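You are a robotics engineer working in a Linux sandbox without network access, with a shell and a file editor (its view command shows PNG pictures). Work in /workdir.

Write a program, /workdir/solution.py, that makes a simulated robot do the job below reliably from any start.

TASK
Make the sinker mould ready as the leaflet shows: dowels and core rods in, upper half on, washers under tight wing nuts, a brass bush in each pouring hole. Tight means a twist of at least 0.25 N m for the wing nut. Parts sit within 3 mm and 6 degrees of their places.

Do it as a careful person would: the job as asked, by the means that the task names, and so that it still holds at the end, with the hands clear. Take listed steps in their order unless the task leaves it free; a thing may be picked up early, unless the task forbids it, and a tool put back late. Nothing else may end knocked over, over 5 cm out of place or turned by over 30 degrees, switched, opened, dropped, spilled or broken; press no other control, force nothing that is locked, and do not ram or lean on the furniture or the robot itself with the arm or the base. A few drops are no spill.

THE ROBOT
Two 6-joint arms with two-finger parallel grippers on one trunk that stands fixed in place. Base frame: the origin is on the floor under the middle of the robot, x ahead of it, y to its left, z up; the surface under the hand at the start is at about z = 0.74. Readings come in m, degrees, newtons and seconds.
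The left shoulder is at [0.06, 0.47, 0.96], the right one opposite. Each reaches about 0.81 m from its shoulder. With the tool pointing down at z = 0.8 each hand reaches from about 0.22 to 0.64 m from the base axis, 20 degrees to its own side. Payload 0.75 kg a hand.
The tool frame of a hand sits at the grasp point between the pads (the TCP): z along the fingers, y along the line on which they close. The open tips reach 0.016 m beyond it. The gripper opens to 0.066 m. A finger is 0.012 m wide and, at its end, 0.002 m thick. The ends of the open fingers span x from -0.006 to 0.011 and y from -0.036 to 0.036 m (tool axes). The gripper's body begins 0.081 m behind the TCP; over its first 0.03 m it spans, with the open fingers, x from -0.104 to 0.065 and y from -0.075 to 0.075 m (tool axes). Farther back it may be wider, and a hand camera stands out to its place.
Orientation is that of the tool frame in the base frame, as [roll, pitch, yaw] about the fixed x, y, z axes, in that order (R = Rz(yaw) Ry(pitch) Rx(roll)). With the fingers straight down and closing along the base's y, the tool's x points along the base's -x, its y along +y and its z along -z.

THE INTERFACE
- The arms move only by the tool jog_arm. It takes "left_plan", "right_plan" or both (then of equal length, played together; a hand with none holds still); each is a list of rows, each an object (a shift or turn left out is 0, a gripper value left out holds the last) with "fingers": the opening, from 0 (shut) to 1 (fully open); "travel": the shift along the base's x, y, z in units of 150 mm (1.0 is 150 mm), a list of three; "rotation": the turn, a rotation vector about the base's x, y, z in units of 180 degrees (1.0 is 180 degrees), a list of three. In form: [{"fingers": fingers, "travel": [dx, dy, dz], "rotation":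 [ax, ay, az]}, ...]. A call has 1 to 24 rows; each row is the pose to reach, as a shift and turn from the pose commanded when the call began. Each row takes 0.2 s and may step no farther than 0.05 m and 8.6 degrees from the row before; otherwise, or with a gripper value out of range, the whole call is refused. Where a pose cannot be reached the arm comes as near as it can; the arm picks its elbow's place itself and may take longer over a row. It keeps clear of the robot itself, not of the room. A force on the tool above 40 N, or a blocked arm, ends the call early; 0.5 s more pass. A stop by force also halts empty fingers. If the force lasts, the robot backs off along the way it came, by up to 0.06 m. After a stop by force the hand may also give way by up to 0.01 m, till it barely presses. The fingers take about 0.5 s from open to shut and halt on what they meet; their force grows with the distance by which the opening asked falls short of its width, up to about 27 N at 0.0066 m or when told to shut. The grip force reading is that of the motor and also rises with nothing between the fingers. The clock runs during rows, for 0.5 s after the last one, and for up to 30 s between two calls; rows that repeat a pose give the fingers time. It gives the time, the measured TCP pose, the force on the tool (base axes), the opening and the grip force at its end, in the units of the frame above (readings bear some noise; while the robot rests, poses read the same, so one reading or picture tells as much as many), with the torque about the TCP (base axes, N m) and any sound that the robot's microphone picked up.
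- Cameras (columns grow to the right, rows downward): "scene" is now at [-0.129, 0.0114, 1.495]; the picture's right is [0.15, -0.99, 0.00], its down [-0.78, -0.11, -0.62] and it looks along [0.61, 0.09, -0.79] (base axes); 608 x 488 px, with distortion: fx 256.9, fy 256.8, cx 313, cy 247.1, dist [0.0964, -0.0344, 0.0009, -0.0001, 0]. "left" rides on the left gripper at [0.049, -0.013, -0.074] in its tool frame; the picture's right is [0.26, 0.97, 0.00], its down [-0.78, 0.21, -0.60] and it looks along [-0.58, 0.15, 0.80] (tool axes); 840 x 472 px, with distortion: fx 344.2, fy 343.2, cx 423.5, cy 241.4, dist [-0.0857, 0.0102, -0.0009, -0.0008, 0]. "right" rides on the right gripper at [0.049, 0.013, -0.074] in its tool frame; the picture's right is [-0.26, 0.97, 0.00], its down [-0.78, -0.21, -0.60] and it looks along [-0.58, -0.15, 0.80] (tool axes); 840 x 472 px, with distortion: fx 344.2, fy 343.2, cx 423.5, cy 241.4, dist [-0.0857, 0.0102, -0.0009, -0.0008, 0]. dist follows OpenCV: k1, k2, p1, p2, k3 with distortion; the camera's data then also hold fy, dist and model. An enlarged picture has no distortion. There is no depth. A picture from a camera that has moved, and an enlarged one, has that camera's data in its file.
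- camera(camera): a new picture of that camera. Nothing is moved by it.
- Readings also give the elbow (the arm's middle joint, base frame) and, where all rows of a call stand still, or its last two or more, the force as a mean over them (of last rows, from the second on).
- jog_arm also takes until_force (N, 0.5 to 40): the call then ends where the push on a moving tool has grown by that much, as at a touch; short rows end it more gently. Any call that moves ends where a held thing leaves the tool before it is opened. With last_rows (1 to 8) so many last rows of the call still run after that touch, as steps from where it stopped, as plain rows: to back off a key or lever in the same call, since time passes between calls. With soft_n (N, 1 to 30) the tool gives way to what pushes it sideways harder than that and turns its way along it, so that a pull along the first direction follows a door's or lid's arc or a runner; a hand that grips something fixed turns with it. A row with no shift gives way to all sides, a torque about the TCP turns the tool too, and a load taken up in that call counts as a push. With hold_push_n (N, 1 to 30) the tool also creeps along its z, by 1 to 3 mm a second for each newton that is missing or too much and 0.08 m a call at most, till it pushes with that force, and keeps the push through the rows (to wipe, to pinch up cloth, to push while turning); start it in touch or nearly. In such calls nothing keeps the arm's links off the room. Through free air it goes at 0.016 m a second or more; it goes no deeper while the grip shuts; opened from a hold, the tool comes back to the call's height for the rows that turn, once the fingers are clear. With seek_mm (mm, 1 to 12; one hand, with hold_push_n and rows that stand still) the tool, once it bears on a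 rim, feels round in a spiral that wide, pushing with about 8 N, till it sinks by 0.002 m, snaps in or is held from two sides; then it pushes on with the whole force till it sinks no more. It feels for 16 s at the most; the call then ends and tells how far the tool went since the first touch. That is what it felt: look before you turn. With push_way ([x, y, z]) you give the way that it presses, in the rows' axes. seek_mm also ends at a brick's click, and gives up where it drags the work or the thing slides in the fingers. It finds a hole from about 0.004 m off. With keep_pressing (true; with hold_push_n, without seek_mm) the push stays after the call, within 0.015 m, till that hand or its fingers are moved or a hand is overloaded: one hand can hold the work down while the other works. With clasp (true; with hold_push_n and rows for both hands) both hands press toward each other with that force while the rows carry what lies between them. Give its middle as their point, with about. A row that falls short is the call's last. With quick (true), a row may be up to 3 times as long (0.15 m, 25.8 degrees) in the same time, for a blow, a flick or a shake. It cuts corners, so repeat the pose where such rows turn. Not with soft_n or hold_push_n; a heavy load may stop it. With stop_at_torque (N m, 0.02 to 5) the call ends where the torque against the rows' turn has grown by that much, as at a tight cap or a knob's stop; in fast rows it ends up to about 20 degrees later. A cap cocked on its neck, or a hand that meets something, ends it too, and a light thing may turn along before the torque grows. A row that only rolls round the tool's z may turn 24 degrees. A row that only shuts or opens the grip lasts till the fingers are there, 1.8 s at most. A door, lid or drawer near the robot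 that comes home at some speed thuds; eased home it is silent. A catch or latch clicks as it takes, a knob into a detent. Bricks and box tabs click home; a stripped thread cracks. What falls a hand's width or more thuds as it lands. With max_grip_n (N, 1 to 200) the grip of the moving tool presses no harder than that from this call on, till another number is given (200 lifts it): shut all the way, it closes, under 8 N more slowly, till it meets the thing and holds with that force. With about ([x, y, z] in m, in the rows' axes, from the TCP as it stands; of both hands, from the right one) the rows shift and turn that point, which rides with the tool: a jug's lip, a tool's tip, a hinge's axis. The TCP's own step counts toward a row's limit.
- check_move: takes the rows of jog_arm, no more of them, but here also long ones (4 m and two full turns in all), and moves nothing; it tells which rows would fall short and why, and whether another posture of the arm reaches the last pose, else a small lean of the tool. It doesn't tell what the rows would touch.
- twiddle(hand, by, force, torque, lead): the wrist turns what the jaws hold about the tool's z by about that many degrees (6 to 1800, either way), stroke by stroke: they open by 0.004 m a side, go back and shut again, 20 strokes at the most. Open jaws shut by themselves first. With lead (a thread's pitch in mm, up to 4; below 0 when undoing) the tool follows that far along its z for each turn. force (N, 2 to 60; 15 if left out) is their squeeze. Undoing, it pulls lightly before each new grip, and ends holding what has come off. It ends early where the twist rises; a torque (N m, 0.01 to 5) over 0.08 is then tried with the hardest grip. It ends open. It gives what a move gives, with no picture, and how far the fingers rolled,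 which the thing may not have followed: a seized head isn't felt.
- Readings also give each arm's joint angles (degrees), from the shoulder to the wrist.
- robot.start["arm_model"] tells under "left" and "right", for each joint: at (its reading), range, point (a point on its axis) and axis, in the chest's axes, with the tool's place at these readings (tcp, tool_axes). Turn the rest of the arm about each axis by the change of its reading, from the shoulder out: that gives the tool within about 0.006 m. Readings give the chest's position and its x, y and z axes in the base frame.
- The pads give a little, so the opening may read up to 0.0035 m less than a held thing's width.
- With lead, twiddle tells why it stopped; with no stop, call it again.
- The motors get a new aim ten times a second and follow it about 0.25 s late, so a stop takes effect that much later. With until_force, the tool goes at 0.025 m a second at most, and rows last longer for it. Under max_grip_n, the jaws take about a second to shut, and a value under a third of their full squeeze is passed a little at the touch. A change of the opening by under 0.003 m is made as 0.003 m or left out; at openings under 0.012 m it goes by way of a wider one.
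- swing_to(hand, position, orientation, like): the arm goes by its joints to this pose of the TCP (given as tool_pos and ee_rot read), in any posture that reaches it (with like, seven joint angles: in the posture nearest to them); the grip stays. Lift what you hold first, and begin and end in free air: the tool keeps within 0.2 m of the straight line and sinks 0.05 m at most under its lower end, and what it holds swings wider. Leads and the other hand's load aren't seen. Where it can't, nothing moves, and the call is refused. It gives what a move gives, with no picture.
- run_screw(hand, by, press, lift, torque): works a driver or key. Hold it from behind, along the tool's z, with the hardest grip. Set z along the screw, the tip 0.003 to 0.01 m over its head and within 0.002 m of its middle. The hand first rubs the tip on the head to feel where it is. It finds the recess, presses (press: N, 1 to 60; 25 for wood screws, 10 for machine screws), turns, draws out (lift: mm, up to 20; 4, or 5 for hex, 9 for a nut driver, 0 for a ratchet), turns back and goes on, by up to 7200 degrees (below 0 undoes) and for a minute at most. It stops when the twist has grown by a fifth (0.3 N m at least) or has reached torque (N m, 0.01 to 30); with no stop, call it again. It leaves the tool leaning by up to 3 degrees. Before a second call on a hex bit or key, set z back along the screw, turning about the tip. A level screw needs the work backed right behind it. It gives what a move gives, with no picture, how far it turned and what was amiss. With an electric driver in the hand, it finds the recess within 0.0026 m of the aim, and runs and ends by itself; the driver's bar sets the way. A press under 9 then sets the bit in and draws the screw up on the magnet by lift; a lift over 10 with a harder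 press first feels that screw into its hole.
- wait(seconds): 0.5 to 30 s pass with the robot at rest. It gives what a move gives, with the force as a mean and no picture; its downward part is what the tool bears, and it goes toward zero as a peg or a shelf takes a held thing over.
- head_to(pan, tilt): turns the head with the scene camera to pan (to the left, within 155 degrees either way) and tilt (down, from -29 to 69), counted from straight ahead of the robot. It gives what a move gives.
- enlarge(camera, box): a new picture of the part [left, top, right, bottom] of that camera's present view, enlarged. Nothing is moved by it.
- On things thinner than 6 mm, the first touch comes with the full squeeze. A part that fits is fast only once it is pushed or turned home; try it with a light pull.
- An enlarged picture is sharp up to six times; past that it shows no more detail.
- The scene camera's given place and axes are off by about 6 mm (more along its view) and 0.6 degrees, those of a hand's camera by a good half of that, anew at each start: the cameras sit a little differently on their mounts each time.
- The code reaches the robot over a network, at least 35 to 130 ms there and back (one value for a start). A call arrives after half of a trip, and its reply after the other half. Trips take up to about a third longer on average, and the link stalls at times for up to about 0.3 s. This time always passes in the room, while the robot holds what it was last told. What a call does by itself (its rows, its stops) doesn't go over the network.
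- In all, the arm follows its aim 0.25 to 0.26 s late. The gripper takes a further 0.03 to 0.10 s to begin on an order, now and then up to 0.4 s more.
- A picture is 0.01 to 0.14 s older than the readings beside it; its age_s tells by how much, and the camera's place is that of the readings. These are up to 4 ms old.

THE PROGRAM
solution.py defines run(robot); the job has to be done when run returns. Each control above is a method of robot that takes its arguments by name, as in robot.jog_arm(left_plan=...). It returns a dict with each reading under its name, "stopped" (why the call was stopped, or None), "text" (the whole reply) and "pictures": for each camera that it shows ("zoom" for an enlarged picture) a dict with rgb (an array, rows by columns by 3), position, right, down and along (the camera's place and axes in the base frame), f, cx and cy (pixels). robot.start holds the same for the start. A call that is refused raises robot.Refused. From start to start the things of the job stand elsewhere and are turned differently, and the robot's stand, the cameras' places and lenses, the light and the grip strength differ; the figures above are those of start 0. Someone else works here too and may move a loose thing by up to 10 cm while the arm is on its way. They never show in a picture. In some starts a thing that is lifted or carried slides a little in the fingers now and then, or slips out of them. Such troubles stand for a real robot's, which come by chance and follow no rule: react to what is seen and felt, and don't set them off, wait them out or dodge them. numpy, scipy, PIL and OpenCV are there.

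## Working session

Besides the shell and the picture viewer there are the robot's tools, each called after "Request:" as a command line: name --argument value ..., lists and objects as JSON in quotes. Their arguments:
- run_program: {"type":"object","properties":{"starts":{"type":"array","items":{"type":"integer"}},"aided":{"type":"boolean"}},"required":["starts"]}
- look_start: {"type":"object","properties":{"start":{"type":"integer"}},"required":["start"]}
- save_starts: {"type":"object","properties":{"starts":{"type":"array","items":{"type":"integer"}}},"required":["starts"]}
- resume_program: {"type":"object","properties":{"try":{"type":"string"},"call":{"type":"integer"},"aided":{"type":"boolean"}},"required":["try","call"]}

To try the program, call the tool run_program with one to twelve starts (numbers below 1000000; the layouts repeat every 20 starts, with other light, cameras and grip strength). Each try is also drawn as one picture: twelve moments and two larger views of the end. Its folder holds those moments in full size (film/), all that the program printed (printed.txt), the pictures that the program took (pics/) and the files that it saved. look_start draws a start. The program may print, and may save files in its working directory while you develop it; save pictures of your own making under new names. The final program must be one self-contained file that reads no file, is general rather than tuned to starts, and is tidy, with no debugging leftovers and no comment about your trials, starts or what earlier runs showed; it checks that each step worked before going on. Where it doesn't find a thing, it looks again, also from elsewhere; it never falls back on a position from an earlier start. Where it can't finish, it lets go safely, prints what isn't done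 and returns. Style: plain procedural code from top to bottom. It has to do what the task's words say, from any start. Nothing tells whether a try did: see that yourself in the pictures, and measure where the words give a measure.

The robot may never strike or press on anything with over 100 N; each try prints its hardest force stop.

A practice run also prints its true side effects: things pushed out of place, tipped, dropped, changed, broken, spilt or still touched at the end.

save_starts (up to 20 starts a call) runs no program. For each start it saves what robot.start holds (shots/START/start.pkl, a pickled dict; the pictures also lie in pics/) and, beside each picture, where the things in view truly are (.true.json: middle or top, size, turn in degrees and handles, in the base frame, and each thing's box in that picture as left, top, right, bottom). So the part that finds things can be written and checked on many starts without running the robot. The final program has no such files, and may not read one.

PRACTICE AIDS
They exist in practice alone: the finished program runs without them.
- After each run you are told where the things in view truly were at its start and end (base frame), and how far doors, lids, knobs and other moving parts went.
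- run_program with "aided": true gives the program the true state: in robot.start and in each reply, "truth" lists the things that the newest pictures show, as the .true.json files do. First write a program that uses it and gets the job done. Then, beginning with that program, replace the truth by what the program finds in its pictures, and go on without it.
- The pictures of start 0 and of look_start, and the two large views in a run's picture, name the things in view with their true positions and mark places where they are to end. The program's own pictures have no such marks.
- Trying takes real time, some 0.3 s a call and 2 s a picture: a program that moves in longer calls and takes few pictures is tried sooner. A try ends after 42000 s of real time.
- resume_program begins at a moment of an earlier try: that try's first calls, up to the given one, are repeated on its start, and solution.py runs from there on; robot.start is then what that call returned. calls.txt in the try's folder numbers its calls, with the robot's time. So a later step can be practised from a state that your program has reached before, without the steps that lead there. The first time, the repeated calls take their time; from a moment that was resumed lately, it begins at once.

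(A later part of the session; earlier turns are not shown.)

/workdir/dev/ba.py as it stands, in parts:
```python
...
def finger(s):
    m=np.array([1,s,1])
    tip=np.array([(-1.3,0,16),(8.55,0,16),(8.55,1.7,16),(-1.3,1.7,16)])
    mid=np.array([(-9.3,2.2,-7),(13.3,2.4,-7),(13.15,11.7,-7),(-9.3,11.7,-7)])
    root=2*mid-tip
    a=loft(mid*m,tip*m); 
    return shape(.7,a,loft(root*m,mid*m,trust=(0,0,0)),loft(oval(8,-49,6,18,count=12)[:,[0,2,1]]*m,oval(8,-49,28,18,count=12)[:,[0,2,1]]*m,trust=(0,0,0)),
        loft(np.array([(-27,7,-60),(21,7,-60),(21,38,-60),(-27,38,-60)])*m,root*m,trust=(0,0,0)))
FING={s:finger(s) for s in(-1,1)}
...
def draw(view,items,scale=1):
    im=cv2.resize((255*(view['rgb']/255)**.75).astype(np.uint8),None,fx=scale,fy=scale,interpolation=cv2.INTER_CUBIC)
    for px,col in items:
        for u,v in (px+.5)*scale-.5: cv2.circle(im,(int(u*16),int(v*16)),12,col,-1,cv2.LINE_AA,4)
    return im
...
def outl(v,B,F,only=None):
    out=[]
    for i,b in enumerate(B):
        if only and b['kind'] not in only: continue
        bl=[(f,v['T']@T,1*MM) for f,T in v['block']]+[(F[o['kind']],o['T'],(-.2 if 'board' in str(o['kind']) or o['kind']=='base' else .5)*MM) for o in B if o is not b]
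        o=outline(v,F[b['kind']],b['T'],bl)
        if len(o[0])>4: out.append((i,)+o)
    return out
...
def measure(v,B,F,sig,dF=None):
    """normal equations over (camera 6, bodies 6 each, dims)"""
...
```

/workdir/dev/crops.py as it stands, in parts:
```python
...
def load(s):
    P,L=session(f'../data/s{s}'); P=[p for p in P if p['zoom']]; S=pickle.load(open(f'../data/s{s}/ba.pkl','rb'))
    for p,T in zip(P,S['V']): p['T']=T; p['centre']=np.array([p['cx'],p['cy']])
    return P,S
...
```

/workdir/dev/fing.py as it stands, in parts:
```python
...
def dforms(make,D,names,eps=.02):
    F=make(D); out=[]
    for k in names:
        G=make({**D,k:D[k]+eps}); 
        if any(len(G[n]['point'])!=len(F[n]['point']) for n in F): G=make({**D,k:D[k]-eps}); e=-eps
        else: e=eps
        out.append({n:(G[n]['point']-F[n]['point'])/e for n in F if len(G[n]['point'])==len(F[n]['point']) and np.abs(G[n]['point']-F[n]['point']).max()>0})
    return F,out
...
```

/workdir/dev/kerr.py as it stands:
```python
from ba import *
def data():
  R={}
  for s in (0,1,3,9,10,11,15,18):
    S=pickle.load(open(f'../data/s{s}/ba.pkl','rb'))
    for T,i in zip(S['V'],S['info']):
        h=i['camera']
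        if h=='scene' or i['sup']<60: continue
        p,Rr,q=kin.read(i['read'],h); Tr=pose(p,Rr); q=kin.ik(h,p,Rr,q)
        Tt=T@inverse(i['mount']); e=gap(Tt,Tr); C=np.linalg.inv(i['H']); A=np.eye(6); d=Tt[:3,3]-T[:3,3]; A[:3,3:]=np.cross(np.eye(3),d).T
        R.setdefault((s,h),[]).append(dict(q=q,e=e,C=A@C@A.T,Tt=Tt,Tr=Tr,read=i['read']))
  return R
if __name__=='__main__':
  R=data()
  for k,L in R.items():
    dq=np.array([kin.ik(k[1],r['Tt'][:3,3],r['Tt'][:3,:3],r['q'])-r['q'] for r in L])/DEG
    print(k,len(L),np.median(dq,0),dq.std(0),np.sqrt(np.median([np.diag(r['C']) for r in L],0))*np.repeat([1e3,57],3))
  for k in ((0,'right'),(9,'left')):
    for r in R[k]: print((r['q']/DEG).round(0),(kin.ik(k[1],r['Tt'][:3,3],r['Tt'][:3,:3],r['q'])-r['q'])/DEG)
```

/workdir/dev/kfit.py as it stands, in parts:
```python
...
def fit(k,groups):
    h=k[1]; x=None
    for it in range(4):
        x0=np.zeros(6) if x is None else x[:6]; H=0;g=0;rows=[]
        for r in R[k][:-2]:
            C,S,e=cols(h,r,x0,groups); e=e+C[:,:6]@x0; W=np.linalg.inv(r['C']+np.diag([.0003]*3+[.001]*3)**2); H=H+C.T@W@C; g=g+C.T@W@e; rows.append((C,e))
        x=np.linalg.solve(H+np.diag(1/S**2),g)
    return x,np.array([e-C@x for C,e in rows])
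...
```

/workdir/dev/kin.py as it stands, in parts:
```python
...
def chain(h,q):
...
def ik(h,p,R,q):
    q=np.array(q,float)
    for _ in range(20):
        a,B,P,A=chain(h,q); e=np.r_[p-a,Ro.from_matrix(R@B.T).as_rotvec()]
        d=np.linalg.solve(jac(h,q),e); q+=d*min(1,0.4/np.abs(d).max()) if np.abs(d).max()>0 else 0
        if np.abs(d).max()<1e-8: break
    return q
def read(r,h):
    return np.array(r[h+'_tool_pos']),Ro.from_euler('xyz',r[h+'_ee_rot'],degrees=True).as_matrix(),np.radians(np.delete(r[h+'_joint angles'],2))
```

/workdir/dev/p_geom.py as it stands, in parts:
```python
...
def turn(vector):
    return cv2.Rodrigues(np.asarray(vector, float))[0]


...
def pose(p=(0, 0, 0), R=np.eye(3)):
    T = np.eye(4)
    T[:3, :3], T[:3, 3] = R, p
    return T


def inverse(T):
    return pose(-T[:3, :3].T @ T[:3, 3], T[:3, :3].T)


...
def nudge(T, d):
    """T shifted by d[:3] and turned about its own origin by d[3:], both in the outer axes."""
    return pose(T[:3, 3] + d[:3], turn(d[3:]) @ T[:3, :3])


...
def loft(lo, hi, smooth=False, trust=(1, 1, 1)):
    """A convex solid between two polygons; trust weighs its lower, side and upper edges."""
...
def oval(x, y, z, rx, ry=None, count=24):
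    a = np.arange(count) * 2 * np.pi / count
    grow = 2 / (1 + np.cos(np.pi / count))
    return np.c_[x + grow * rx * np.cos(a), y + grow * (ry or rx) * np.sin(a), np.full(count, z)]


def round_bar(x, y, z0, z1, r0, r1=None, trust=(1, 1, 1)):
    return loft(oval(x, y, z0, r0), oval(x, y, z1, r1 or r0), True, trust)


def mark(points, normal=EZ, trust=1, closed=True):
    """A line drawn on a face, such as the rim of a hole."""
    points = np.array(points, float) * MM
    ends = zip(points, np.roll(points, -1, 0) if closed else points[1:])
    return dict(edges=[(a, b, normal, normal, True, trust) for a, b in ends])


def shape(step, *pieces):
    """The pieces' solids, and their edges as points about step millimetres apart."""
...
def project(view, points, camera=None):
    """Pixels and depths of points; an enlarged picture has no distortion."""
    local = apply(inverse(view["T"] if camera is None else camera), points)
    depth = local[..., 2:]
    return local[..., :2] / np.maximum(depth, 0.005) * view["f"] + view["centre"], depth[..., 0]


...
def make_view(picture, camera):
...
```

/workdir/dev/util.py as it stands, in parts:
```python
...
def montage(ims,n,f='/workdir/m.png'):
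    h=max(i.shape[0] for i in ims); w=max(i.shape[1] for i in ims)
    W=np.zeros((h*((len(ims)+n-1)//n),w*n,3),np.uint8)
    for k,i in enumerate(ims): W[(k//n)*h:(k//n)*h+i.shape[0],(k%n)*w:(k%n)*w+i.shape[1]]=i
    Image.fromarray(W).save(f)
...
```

```bash
cd /workdir/dev; python3 - <<'E'
from kfit import *
for k in R:
    x,E=fit(k,['base','baser','toolr','tool']); 
    print(k,x[:6]/DEG,'tool',x[6:9]*1e3,x[9:12]/DEG,'base',x[12:15]*1e3,x[15:18]/DEG,(np.sqrt((E**2).mean(0))*np.repeat([1e3,57.3],3)).round(2))
X=np.array([fit(k,['tool','toolr','base','baser','len','grav','gain'])[0] for k in R])
print((X.mean(0)*1e3).round(1)); print((X.std(0)*1e3).round(1))
for s in (0,1,3,9,10,11,15,18):
    S=pickle.load(open(f'../data/s{s}/ba.pkl','rb'))
    G=np.array([gap(T,i['T0']) for T,i in zip(S['V'],S['info']) if i['camera']=='scene' and i['sup']>300])*np.repeat([1e3,57.3],3); print(s,G.mean(0),G.std(0))
E
```

```text
(0, 'left') [ 0.31 -0.16 -0.59 -1.49 -0.38  1.25] tool [-0.46  0.19 -0.13] [ 0.08 -0.2  -0.05] base [-4.05 -2.03  0.08] [ 0.1   0.51 -0.05] [0.21 0.19 0.18 0.06 0.08 0.03]
(0, 'right') [-0.43 -0.23 -0.25  1.62 -2.71  2.04] tool [-0.41  0.43  1.91] [0.36 0.08 0.08] base [-10.82  -1.85   1.68] [ 0.04  0.48 -0.07] [0.27 0.26 0.34 0.04 0.08 0.04]
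(1, 'left') [ 0.83 -0.2  -0.11 -3.01 -0.17  1.03] tool [-0.33 -0.91  1.01] [-0.22 -0.09 -0.04] base [-1.35 -3.31  0.57] [ 0.28  0.22 -0.13] [0.33 0.2  0.29 0.07 0.11 0.04]
(1, 'right') [-0.39 -0.47 -0.57  1.25  4.1  -2.35] tool [0.12 0.05 0.01] [-0.01 -0.08 -0.09] base [10.98 -0.74  0.53] [ 0.14  0.83 -0.06] [0.32 0.28 0.22 0.09 0.07 0.04]
(3, 'left') [ 0.49  0.13 -0.12 -1.65  0.89  1.05] tool [-0.3   0.92  1.22] [-0.08 -0.13 -0.04] base [ 2.16 -0.56 -0.22] [ 0.18 -0.26 -0.08] [0.98 1.11 0.7  0.19 0.25 0.25]
(3, 'right') [-0.2  -1.78  0.27  1.21  3.13 -0.76] tool [-0.04  0.28 -0.89] [ 0.04  0.1  -0.03] base [11.62 -1.54 -6.67] [-0.42  0.85 -0.03] [0.8  1.   0.85 0.12 0.22 0.19]
(9, 'left') [ 0.62 -0.08  0.11 -2.46  1.28 -2.54] tool [-0.37  0.44  0.63] [-0.07  0.14  0.1 ] base [ 4.8  -1.7   1.52] [ 0.19  0.06 -0.1 ] [0.43 0.33 0.33 0.11 0.14 0.06]
(9, 'right') [-0.26  0.07  0.06  1.06 -0.86 -2.09] tool [-0.84  0.36  1.22] [ 0.15  0.08 -0.08] base [-2.4  -1.48  1.52] [ 0.07 -0.01 -0.04] [0.3  0.24 0.36 0.1  0.21 0.05]
(10, 'left') [-1.37  0.33 -0.24  5.11  0.03 -0.55] tool [-0.54 -0.06  0.49] [-0.02  0.3   0.02] base [-1.31  4.23 -0.56] [-0.32 -0.38  0.22] [0.31 0.31 0.3  0.1  0.12 0.08]
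(10, 'right') [ 0.35 -0.55  0.51 -1.23 -1.54 -2.54] tool [-0.41  0.04  0.2 ] [ 0.14  0.08 -0.1 ] base [-2.84  1.09  0.79] [-0.08  0.25  0.06] [0.31 0.28 0.57 0.11 0.16 0.04]
(11, 'left') [-0.55 -0.3  -0.41  1.3  -3.47 -3.17] tool [-0.8   0.55 -0.32] [-0.03  0.1   0.13] base [-13.62  -0.28   0.79] [-0.18  0.56  0.09] [0.29 0.24 0.37 0.1  0.1  0.07]
(11, 'right') [ 0.25  0.17  0.14 -0.96 -0.76  1.31] tool [-0.65  0.18  0.62] [ 0.07 -0.2   0.05] base [-1.83  0.68  0.25] [ 0.04 -0.25  0.04] [0.31 0.34 0.45 0.14 0.08 0.05]
(15, 'left') [ 1.09 -0.1  -0.07 -4.37  1.56 -2.88] tool [-0.09 -0.49  1.24] [-0.16 -0.26  0.12] base [ 4.17 -4.55  0.4 ] [ 0.51  0.07 -0.17] [0.38 0.31 0.14 0.08 0.1  0.1 ]
(15, 'right') [-0.36 -0.22  0.19  1.32 -1.01 -1.47] tool [-0.81 -0.29  0.72] [ 0.07 -0.01 -0.06] base [-2.25 -0.91  1.38] [ 0.11  0.19 -0.06] [0.29 0.27 0.26 0.07 0.12 0.04]
(18, 'left') [ 0.87  0.53 -0.43 -2.56 -4.47  1.96] tool [ 0.21 -0.25  0.49] [-0.08  0.01 -0.08] base [-18.31   1.63   0.38] [ 0.06 -0.29 -0.14] [0.29 0.37 0.27 0.14 0.07 0.08]
(18, 'right') [ 0.18  0.09 -0.03 -0.66 -0.1  -2.9 ] tool [-0.92  0.02  0.89] [ 0.21 -0.04 -0.12] base [-0.27  0.44  0.85] [-0.08 -0.16  0.03] [0.25 0.36 0.28 0.09 0.08 0.06]
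[  1.9   2.2  -1.3  -6.   -7.1 -13.5  -0.4   0.1   1.1   0.5  -0.2  -0.2  -1.7  -0.5   2.    0.7   2.4  -0.5  -0.3   0.   -0.3  -0.2   2.7   0.   -1.8  -0.9  -1.8  -1.2  -1.9  -0.1]
[10.8 13.   9.  39.9 36.9 32.8  0.4  0.5  0.7  2.4  2.3  1.4  7.2  2.2  1.6  3.7  6.6  1.7  1.2  0.9  1.1  2.   3.8  4.3  2.8  8.6  5.   3.3  4.2  0.4]
0 [-2.56 -7.09 -6.09 -0.   -0.52  0.48] [0.57 0.95 0.55 0.05 0.04 0.03]
1 [ 1.49 -3.26 -3.16 -0.24 -0.96 -0.16] [0.79 1.16 1.33 0.04 0.08 0.06]
3 [-0.74  3.98 12.72  0.03  0.2  -0.05] [2.6  2.15 2.11 0.12 0.18 0.07]
9 [ 1.36 -3.05 -0.47  0.62 -0.32 -0.45] [0.77 0.65 1.14 0.05 0.05 0.02]
10 [-2.34  0.08  4.48 -0.15 -0.05  0.42] [0.52 1.27 1.14 0.06 0.05 0.05]
11 [-5.92  0.26  3.61 -0.06 -0.07  0.05] [1.43 1.04 1.62 0.06 0.12 0.02]
15 [-4.44  1.42 -0.04  0.29  0.03  0.27] [0.97 0.95 1.19 0.07 0.08 0.03]
18 [-1.93  2.74  0.08  0.46 -0.39  0.24] [0.76 1.41 0.85 0.07 0.06 0.05]
```

```bash
cd /workdir/dev
cat > nutfit.py <<'E'
from crops import *
from fing import dforms
ND=dict(r0=7.5,r1=7.2,h=10,t=1.5,x0=6.8,z0=1.5,x1=17,z1=8,x2=21,z2=16,x3=19,z3=20,x4=13,z4=20.3,x5=6.8,z5=11,ri=4)
def nf(d):
    W=np.array([(d[f'x{i}'],0,d[f'z{i}']-10) for i in range(6)]); t=np.array([0,d['t'],0])
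    return {'nut':shape(1.2,round_bar(0,0,-10,d['h']-10,d['r0'],d['r1']),*[loft(W*[s,1,1]-t,W*[s,1,1]+t) for s in(-1,1)],mark(oval(0,0,-10,d['ri']),-EZ),mark(oval(0,0,d['h']-10,d['ri'])))}
N=pickle.load(open('nuts0.pkl','rb')); G=[]
F=nf(ND)
for s,ii in ((0,(0,1)),(3,(0,1)),(9,(0,1))):
    P,S=load(s)
    for i in ii:
        X=N[s][i]; V=[]
        for p,f in zip(P,S['info']):
            (u,v),dep=project(p,X)
            if not(.05<dep and (dep<.24 or p['cam']=='scene') and 30<u<rgb(p).shape[1]-30 and 30<v<440): continue
            w=make_view(p,p['cam']); w['T']=p['T']; w['block']=[] if p['cam']=='scene' else [(FING[k],inverse(f['mount'])@pose([0,k*p['read'][p['cam']+'_opening']/2,0])) for k in(-1,1)]; V.append(w)
        best=(0,)
        sc=V[0]
        for z in (.748,.76):
          X2=sc['T'][:3,3]+(X-sc['T'][:3,3])*(z+.002-sc['T'][2,3])/(X[2]-sc['T'][2,3])
          for a in np.arange(0,360,20):
            b=dict(kind='nut',T=pose(X2,turn(EZ*a*DEG)@turn(EX*np.pi/2)))
            for sig in (6,4,3,2):
                H,g,su,to=measure(sc,[b],F,sig); b['T']=nudge(b['T'],np.linalg.solve(H[6:,6:]+np.diag([200,200,1e4,20,20,2])**2,g[6:]))
            sup=su/to+sum(m[2]/(m[3]+30) for m in [measure(v,[b],F,4) for v in V[1:4]])/6
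            if sup>best[0]: best=(sup,b)
        print(s,i,len(V),best[0],best[1]['T'][:3,3]); G.append((V[:9],best[1]))
names=list(ND)
for sig in (6,5,4,3,3,2,2,1.5,1.5,1.2,1.2,1,1):
    F,dF=dforms(nf,ND,names); n=len(names); HH=np.eye(n)/.7**2; gg=np.zeros(n); sol=[];sp=[]
    for V,b in G:
        M=[measure(v,[b],F,sig,dF) for v in V]; H=sum(m[0] for m in M)[6:,6:]; g=sum(m[1] for m in M)[6:]; H[:6,:6]+=np.diag([300]*3+[5]*3)**2
        Hi=np.linalg.inv(H[:6,:6]); sol.append((Hi,H[:6,6:],g[:6])); sp.append(sum(m[2] for m in M)/sum(m[3] for m in M))
        HH+=H[6:,6:]-H[6:,:6]@Hi@H[:6,6:]; gg+=g[6:]-H[6:,:6]@Hi@g[:6]
    dx=np.linalg.solve(HH,gg)*(sig<3.5)
    for k,x in zip(names,dx): ND[k]=round(float(ND[k]+x),2)
    for (V,b),(Hi,C,g) in zip(G,sol): b['T']=nudge(b['T'],Hi@(g-C@dx))
print(ND,np.array(sp)); ims=[]
for V,b in G:
    print(b['T'][:3,3].round(4).tolist(),(np.arcsin(b['T'][2,[0,2]])/DEG))
    for v in sorted(V,key=lambda v:project(v,b['T'][:3,3])[1]/v['f'])[:2]:
        im=draw(v,[(o[3],(255,0,255)) for o in outl(v,[b],F)],3); (u,w),d=project(v,b['T'][:3,3]); r=.027*v['f']/d*3
        ims.append(cv2.resize(cv2.getRectSubPix(im,(int(2*r),int(2*r)),(u*3,w*3)),(280,280)))
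montage(ims,6)
E
time python3 nutfit.py
```

```text
0 0 6 1.1920024036467292 [ 0.37 -0.38  0.76]
0 1 5 1.1664379825018696 [ 0.29 -0.26  0.75]
3 0 5 1.150481237820713 [ 0.54 -0.32  0.76]
3 1 11 1.179939612082027 [ 0.41 -0.23  0.75]
9 0 2 0.9091887483699211 [ 0.57 -0.27  0.75]
9 1 3 0.4337571428943256 [ 0.51 -0.31  0.76]
{'r0': 7.45, 'r1': 6.9, 'h': 9.48, 't': 0.11, 'x0': 7.94, 'z0': 1.2, 'x1': 18.16, 'z1': 9.29, 'x2': 19.21, 'z2': 14.85, 'x3': 17.85, 'z3': 19.13, 'x4': 11.25, 'z4': 19.17, 'x5': 7.24, 'z5': 11.63, 'ri': 4.85} [0.74 0.76 0.74 0.73 0.72 0.21]
[0.373, -0.3778, 0.7615] [-0.34  1.01]
[0.2857, -0.2546, 0.75] [-0.05  2.97]
[0.543, -0.3227, 0.7615] [-0.42  3.98]
[0.4101, -0.228, 0.7498] [0.09 0.98]
[0.5686, -0.2675, 0.7494] [-0.39  5.43]
[0.5017, -0.3093, 0.7665] [19.5 20.7]
real	0m11.877s
user	0m11.090s
sys	0m0.529s
```

```bash
cd /workdir/dev; sed -i "s/names=list(ND)/names=[k for k in ND if k!='t']/; s/(9,(0,1))/(9,(0,))/" nutfit.py; python3 nutfit.py | tail -6
```

```text
{'r0': 7.74, 'r1': 7.54, 'h': 9.34, 't': 1.5, 'x0': 7.96, 'z0': 1.29, 'x1': 17.78, 'z1': 9.08, 'x2': 19.02, 'z2': 15.24, 'x3': 17.44, 'z3': 19.08, 'x4': 11.15, 'z4': 18.91, 'x5': 7.17, 'z5': 11.4, 'ri': 4.46} [0.74 0.73 0.73 0.72 0.68]
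[0.373, -0.3777, 0.7604] [0.73 0.12]
[0.2858, -0.2546, 0.7489] [0.03 2.58]
[0.5429, -0.3227, 0.7605] [1.28 2.75]
[0.4101, -0.2279, 0.7488] [-0.86  0.46]
[0.5678, -0.2672, 0.7491] [1.29 2.74]
```

View /workdir/m.png

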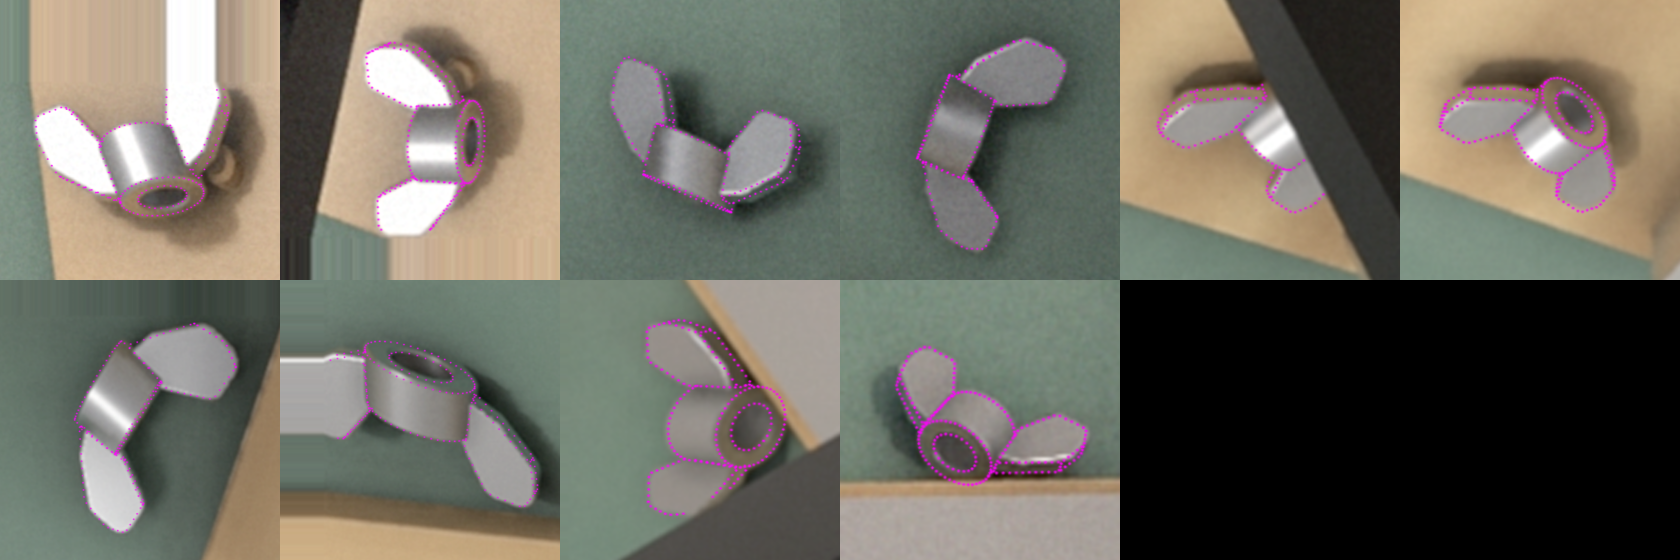

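```bash
cd /workdir/dev; cat > sag.py <<'E'
import pickle,numpy as np,kin
np.set_printoptions(precision=2,suppress=True,linewidth=200)
KP=np.array([43,265,227,10,37,10.4])
rows={}
for s in (0,1,3,9,10,11,15,18):
    L=pickle.load(open(f'../data/s{s}/log.pkl','rb')); last={}
    for i,(n,k,r) in enumerate(L):
        if n!='note': continue
        h=k['h']; qc=k['q']; p,R,q=kin.read(L[i-1][2],h); q=kin.ik(h,p,R,q)
        if h in last and np.abs(qc-last[h]).max()>.05:
            p,R,P,A=kin.chain(h,q); g=np.array([0,0,-9.81])
            def t(c,n): return np.array([A[j]@np.cross(c-P[j],g)*(j<n) for j in range(6)])/KP
            M=np.c_[t(P[2],2),t(P[3],3),t(p,6)-t(P[3],6),t(P[3]+R[:,0]*.1,6)-t(P[3],6)]
            rows.setdefault((s,h),[]).append((qc-q,qc-last[h],M))
        last[h]=qc
def design(R):
    X=[];y=[];J=[]
    for d,m,M in R:
        for j in range(6):
            if abs(m[j])>.1: X.append(np.r_[-M[j],np.eye(6)[j]*np.sign(m[j])*np.pi/180]); y.append(d[j]); J.append(j)
    return np.array(X),np.array(y),np.array(J)
X,y,J=design(sum(rows.values(),[])); x=np.linalg.lstsq(X,y)[0]; print(x.round(3)); e=np.degrees(y-X@x); print([e[J==j].std().round(2) for j in range(6)],[e[J==j].mean().round(2) for j in range(6)])
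for k,R in rows.items():
    X,y,J=design(R); x=np.linalg.lstsq(X,y)[0]; e=np.degrees(y-X@x); print(k,x,np.array([e[J==j].std() for j in range(6)]))
E
python3 sag.py
```

```text
[ 1.69  0.57  0.07 -0.01  0.25  1.27  0.63  0.25  0.38  0.34]
[np.float64(0.19), np.float64(0.26), np.float64(0.36), np.float64(0.2), np.float64(0.26), np.float64(0.27)] [np.float64(-0.0), np.float64(-0.03), np.float64(0.02), np.float64(-0.02), np.float64(-0.01), np.float64(-0.04)]
(0, 'left') [1.18 0.71 0.04 0.   0.21 1.32 0.59 0.29 0.41 0.37] [0.12 0.16 0.21 0.14 0.23 0.17]
(0, 'right') [ 1.37  0.61  0.09 -0.04  0.22  1.27  0.75  0.29  0.36  0.33] [0.08 0.15 0.27 0.14 0.22 0.18]
(1, 'left') [1.76 0.57 0.05 0.01 0.23 1.37 0.64 0.31 0.3  0.32] [0.1  0.17 0.22 0.1  0.24 0.17]
(1, 'right') [1.66 0.57 0.04 0.   0.21 1.25 0.7  0.41 0.29 0.41] [0.11 0.23 0.25 0.13 0.19 0.16]
(3, 'left') [ 2.03  0.47  0.07 -0.01  0.22  1.26  0.56  0.22  0.42  0.36] [0.07 0.22 0.39 0.16 0.15 0.22]
(3, 'right') [1.81 0.52 0.13 0.01 0.18 1.45 0.72 0.15 0.52 0.29] [0.05 0.2  0.37 0.15 0.24 0.12]
(9, 'left') [ 1.8   0.62  0.04 -0.02  0.39  1.26  0.8   0.28  0.52  0.36] [0.37 0.32 0.36 0.21 0.26 0.44]
(9, 'right') [ 1.59  0.54  0.12 -0.04  0.32  1.32  0.6   0.16  0.49  0.39] [0.26 0.35 0.57 0.25 0.23 0.37]
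(10, 'left') [ 1.74  0.54  0.06 -0.    0.18  1.29  0.61  0.24  0.29  0.29] [0.06 0.22 0.23 0.2  0.19 0.19]
(10, 'right') [ 1.45  0.65  0.05 -0.01  0.26  1.24  0.68  0.28  0.31  0.32] [0.09 0.18 0.17 0.18 0.25 0.18]
(11, 'left') [1.88 0.51 0.06 0.01 0.21 1.28 0.61 0.33 0.28 0.31] [0.11 0.2  0.18 0.11 0.14 0.19]
(11, 'right') [ 2.14  0.39  0.09 -0.03  0.21  1.18  0.46  0.09  0.23  0.24] [0.04 0.13 0.3  0.13 0.29 0.16]
(15, 'left') [ 0.95  0.7   0.11 -0.02  0.37  1.21  0.76  0.18  0.45  0.54] [0.32 0.38 0.63 0.18 0.23 0.37]
(15, 'right') [ 1.55  0.68  0.09 -0.01  0.27  1.19  0.4   0.2   0.34  0.26] [0.19 0.15 0.3  0.24 0.31 0.34]
(18, 'left') [ 1.87  0.46  0.13 -0.02  0.28  1.15  0.57  0.1   0.42  0.26] [0.14 0.25 0.26 0.19 0.23 0.26]
(18, 'right') [ 1.78  0.62  0.1  -0.02  0.24  1.34  0.67  0.24  0.31  0.33] [0.1  0.22 0.2  0.15 0.14 0.11]
```

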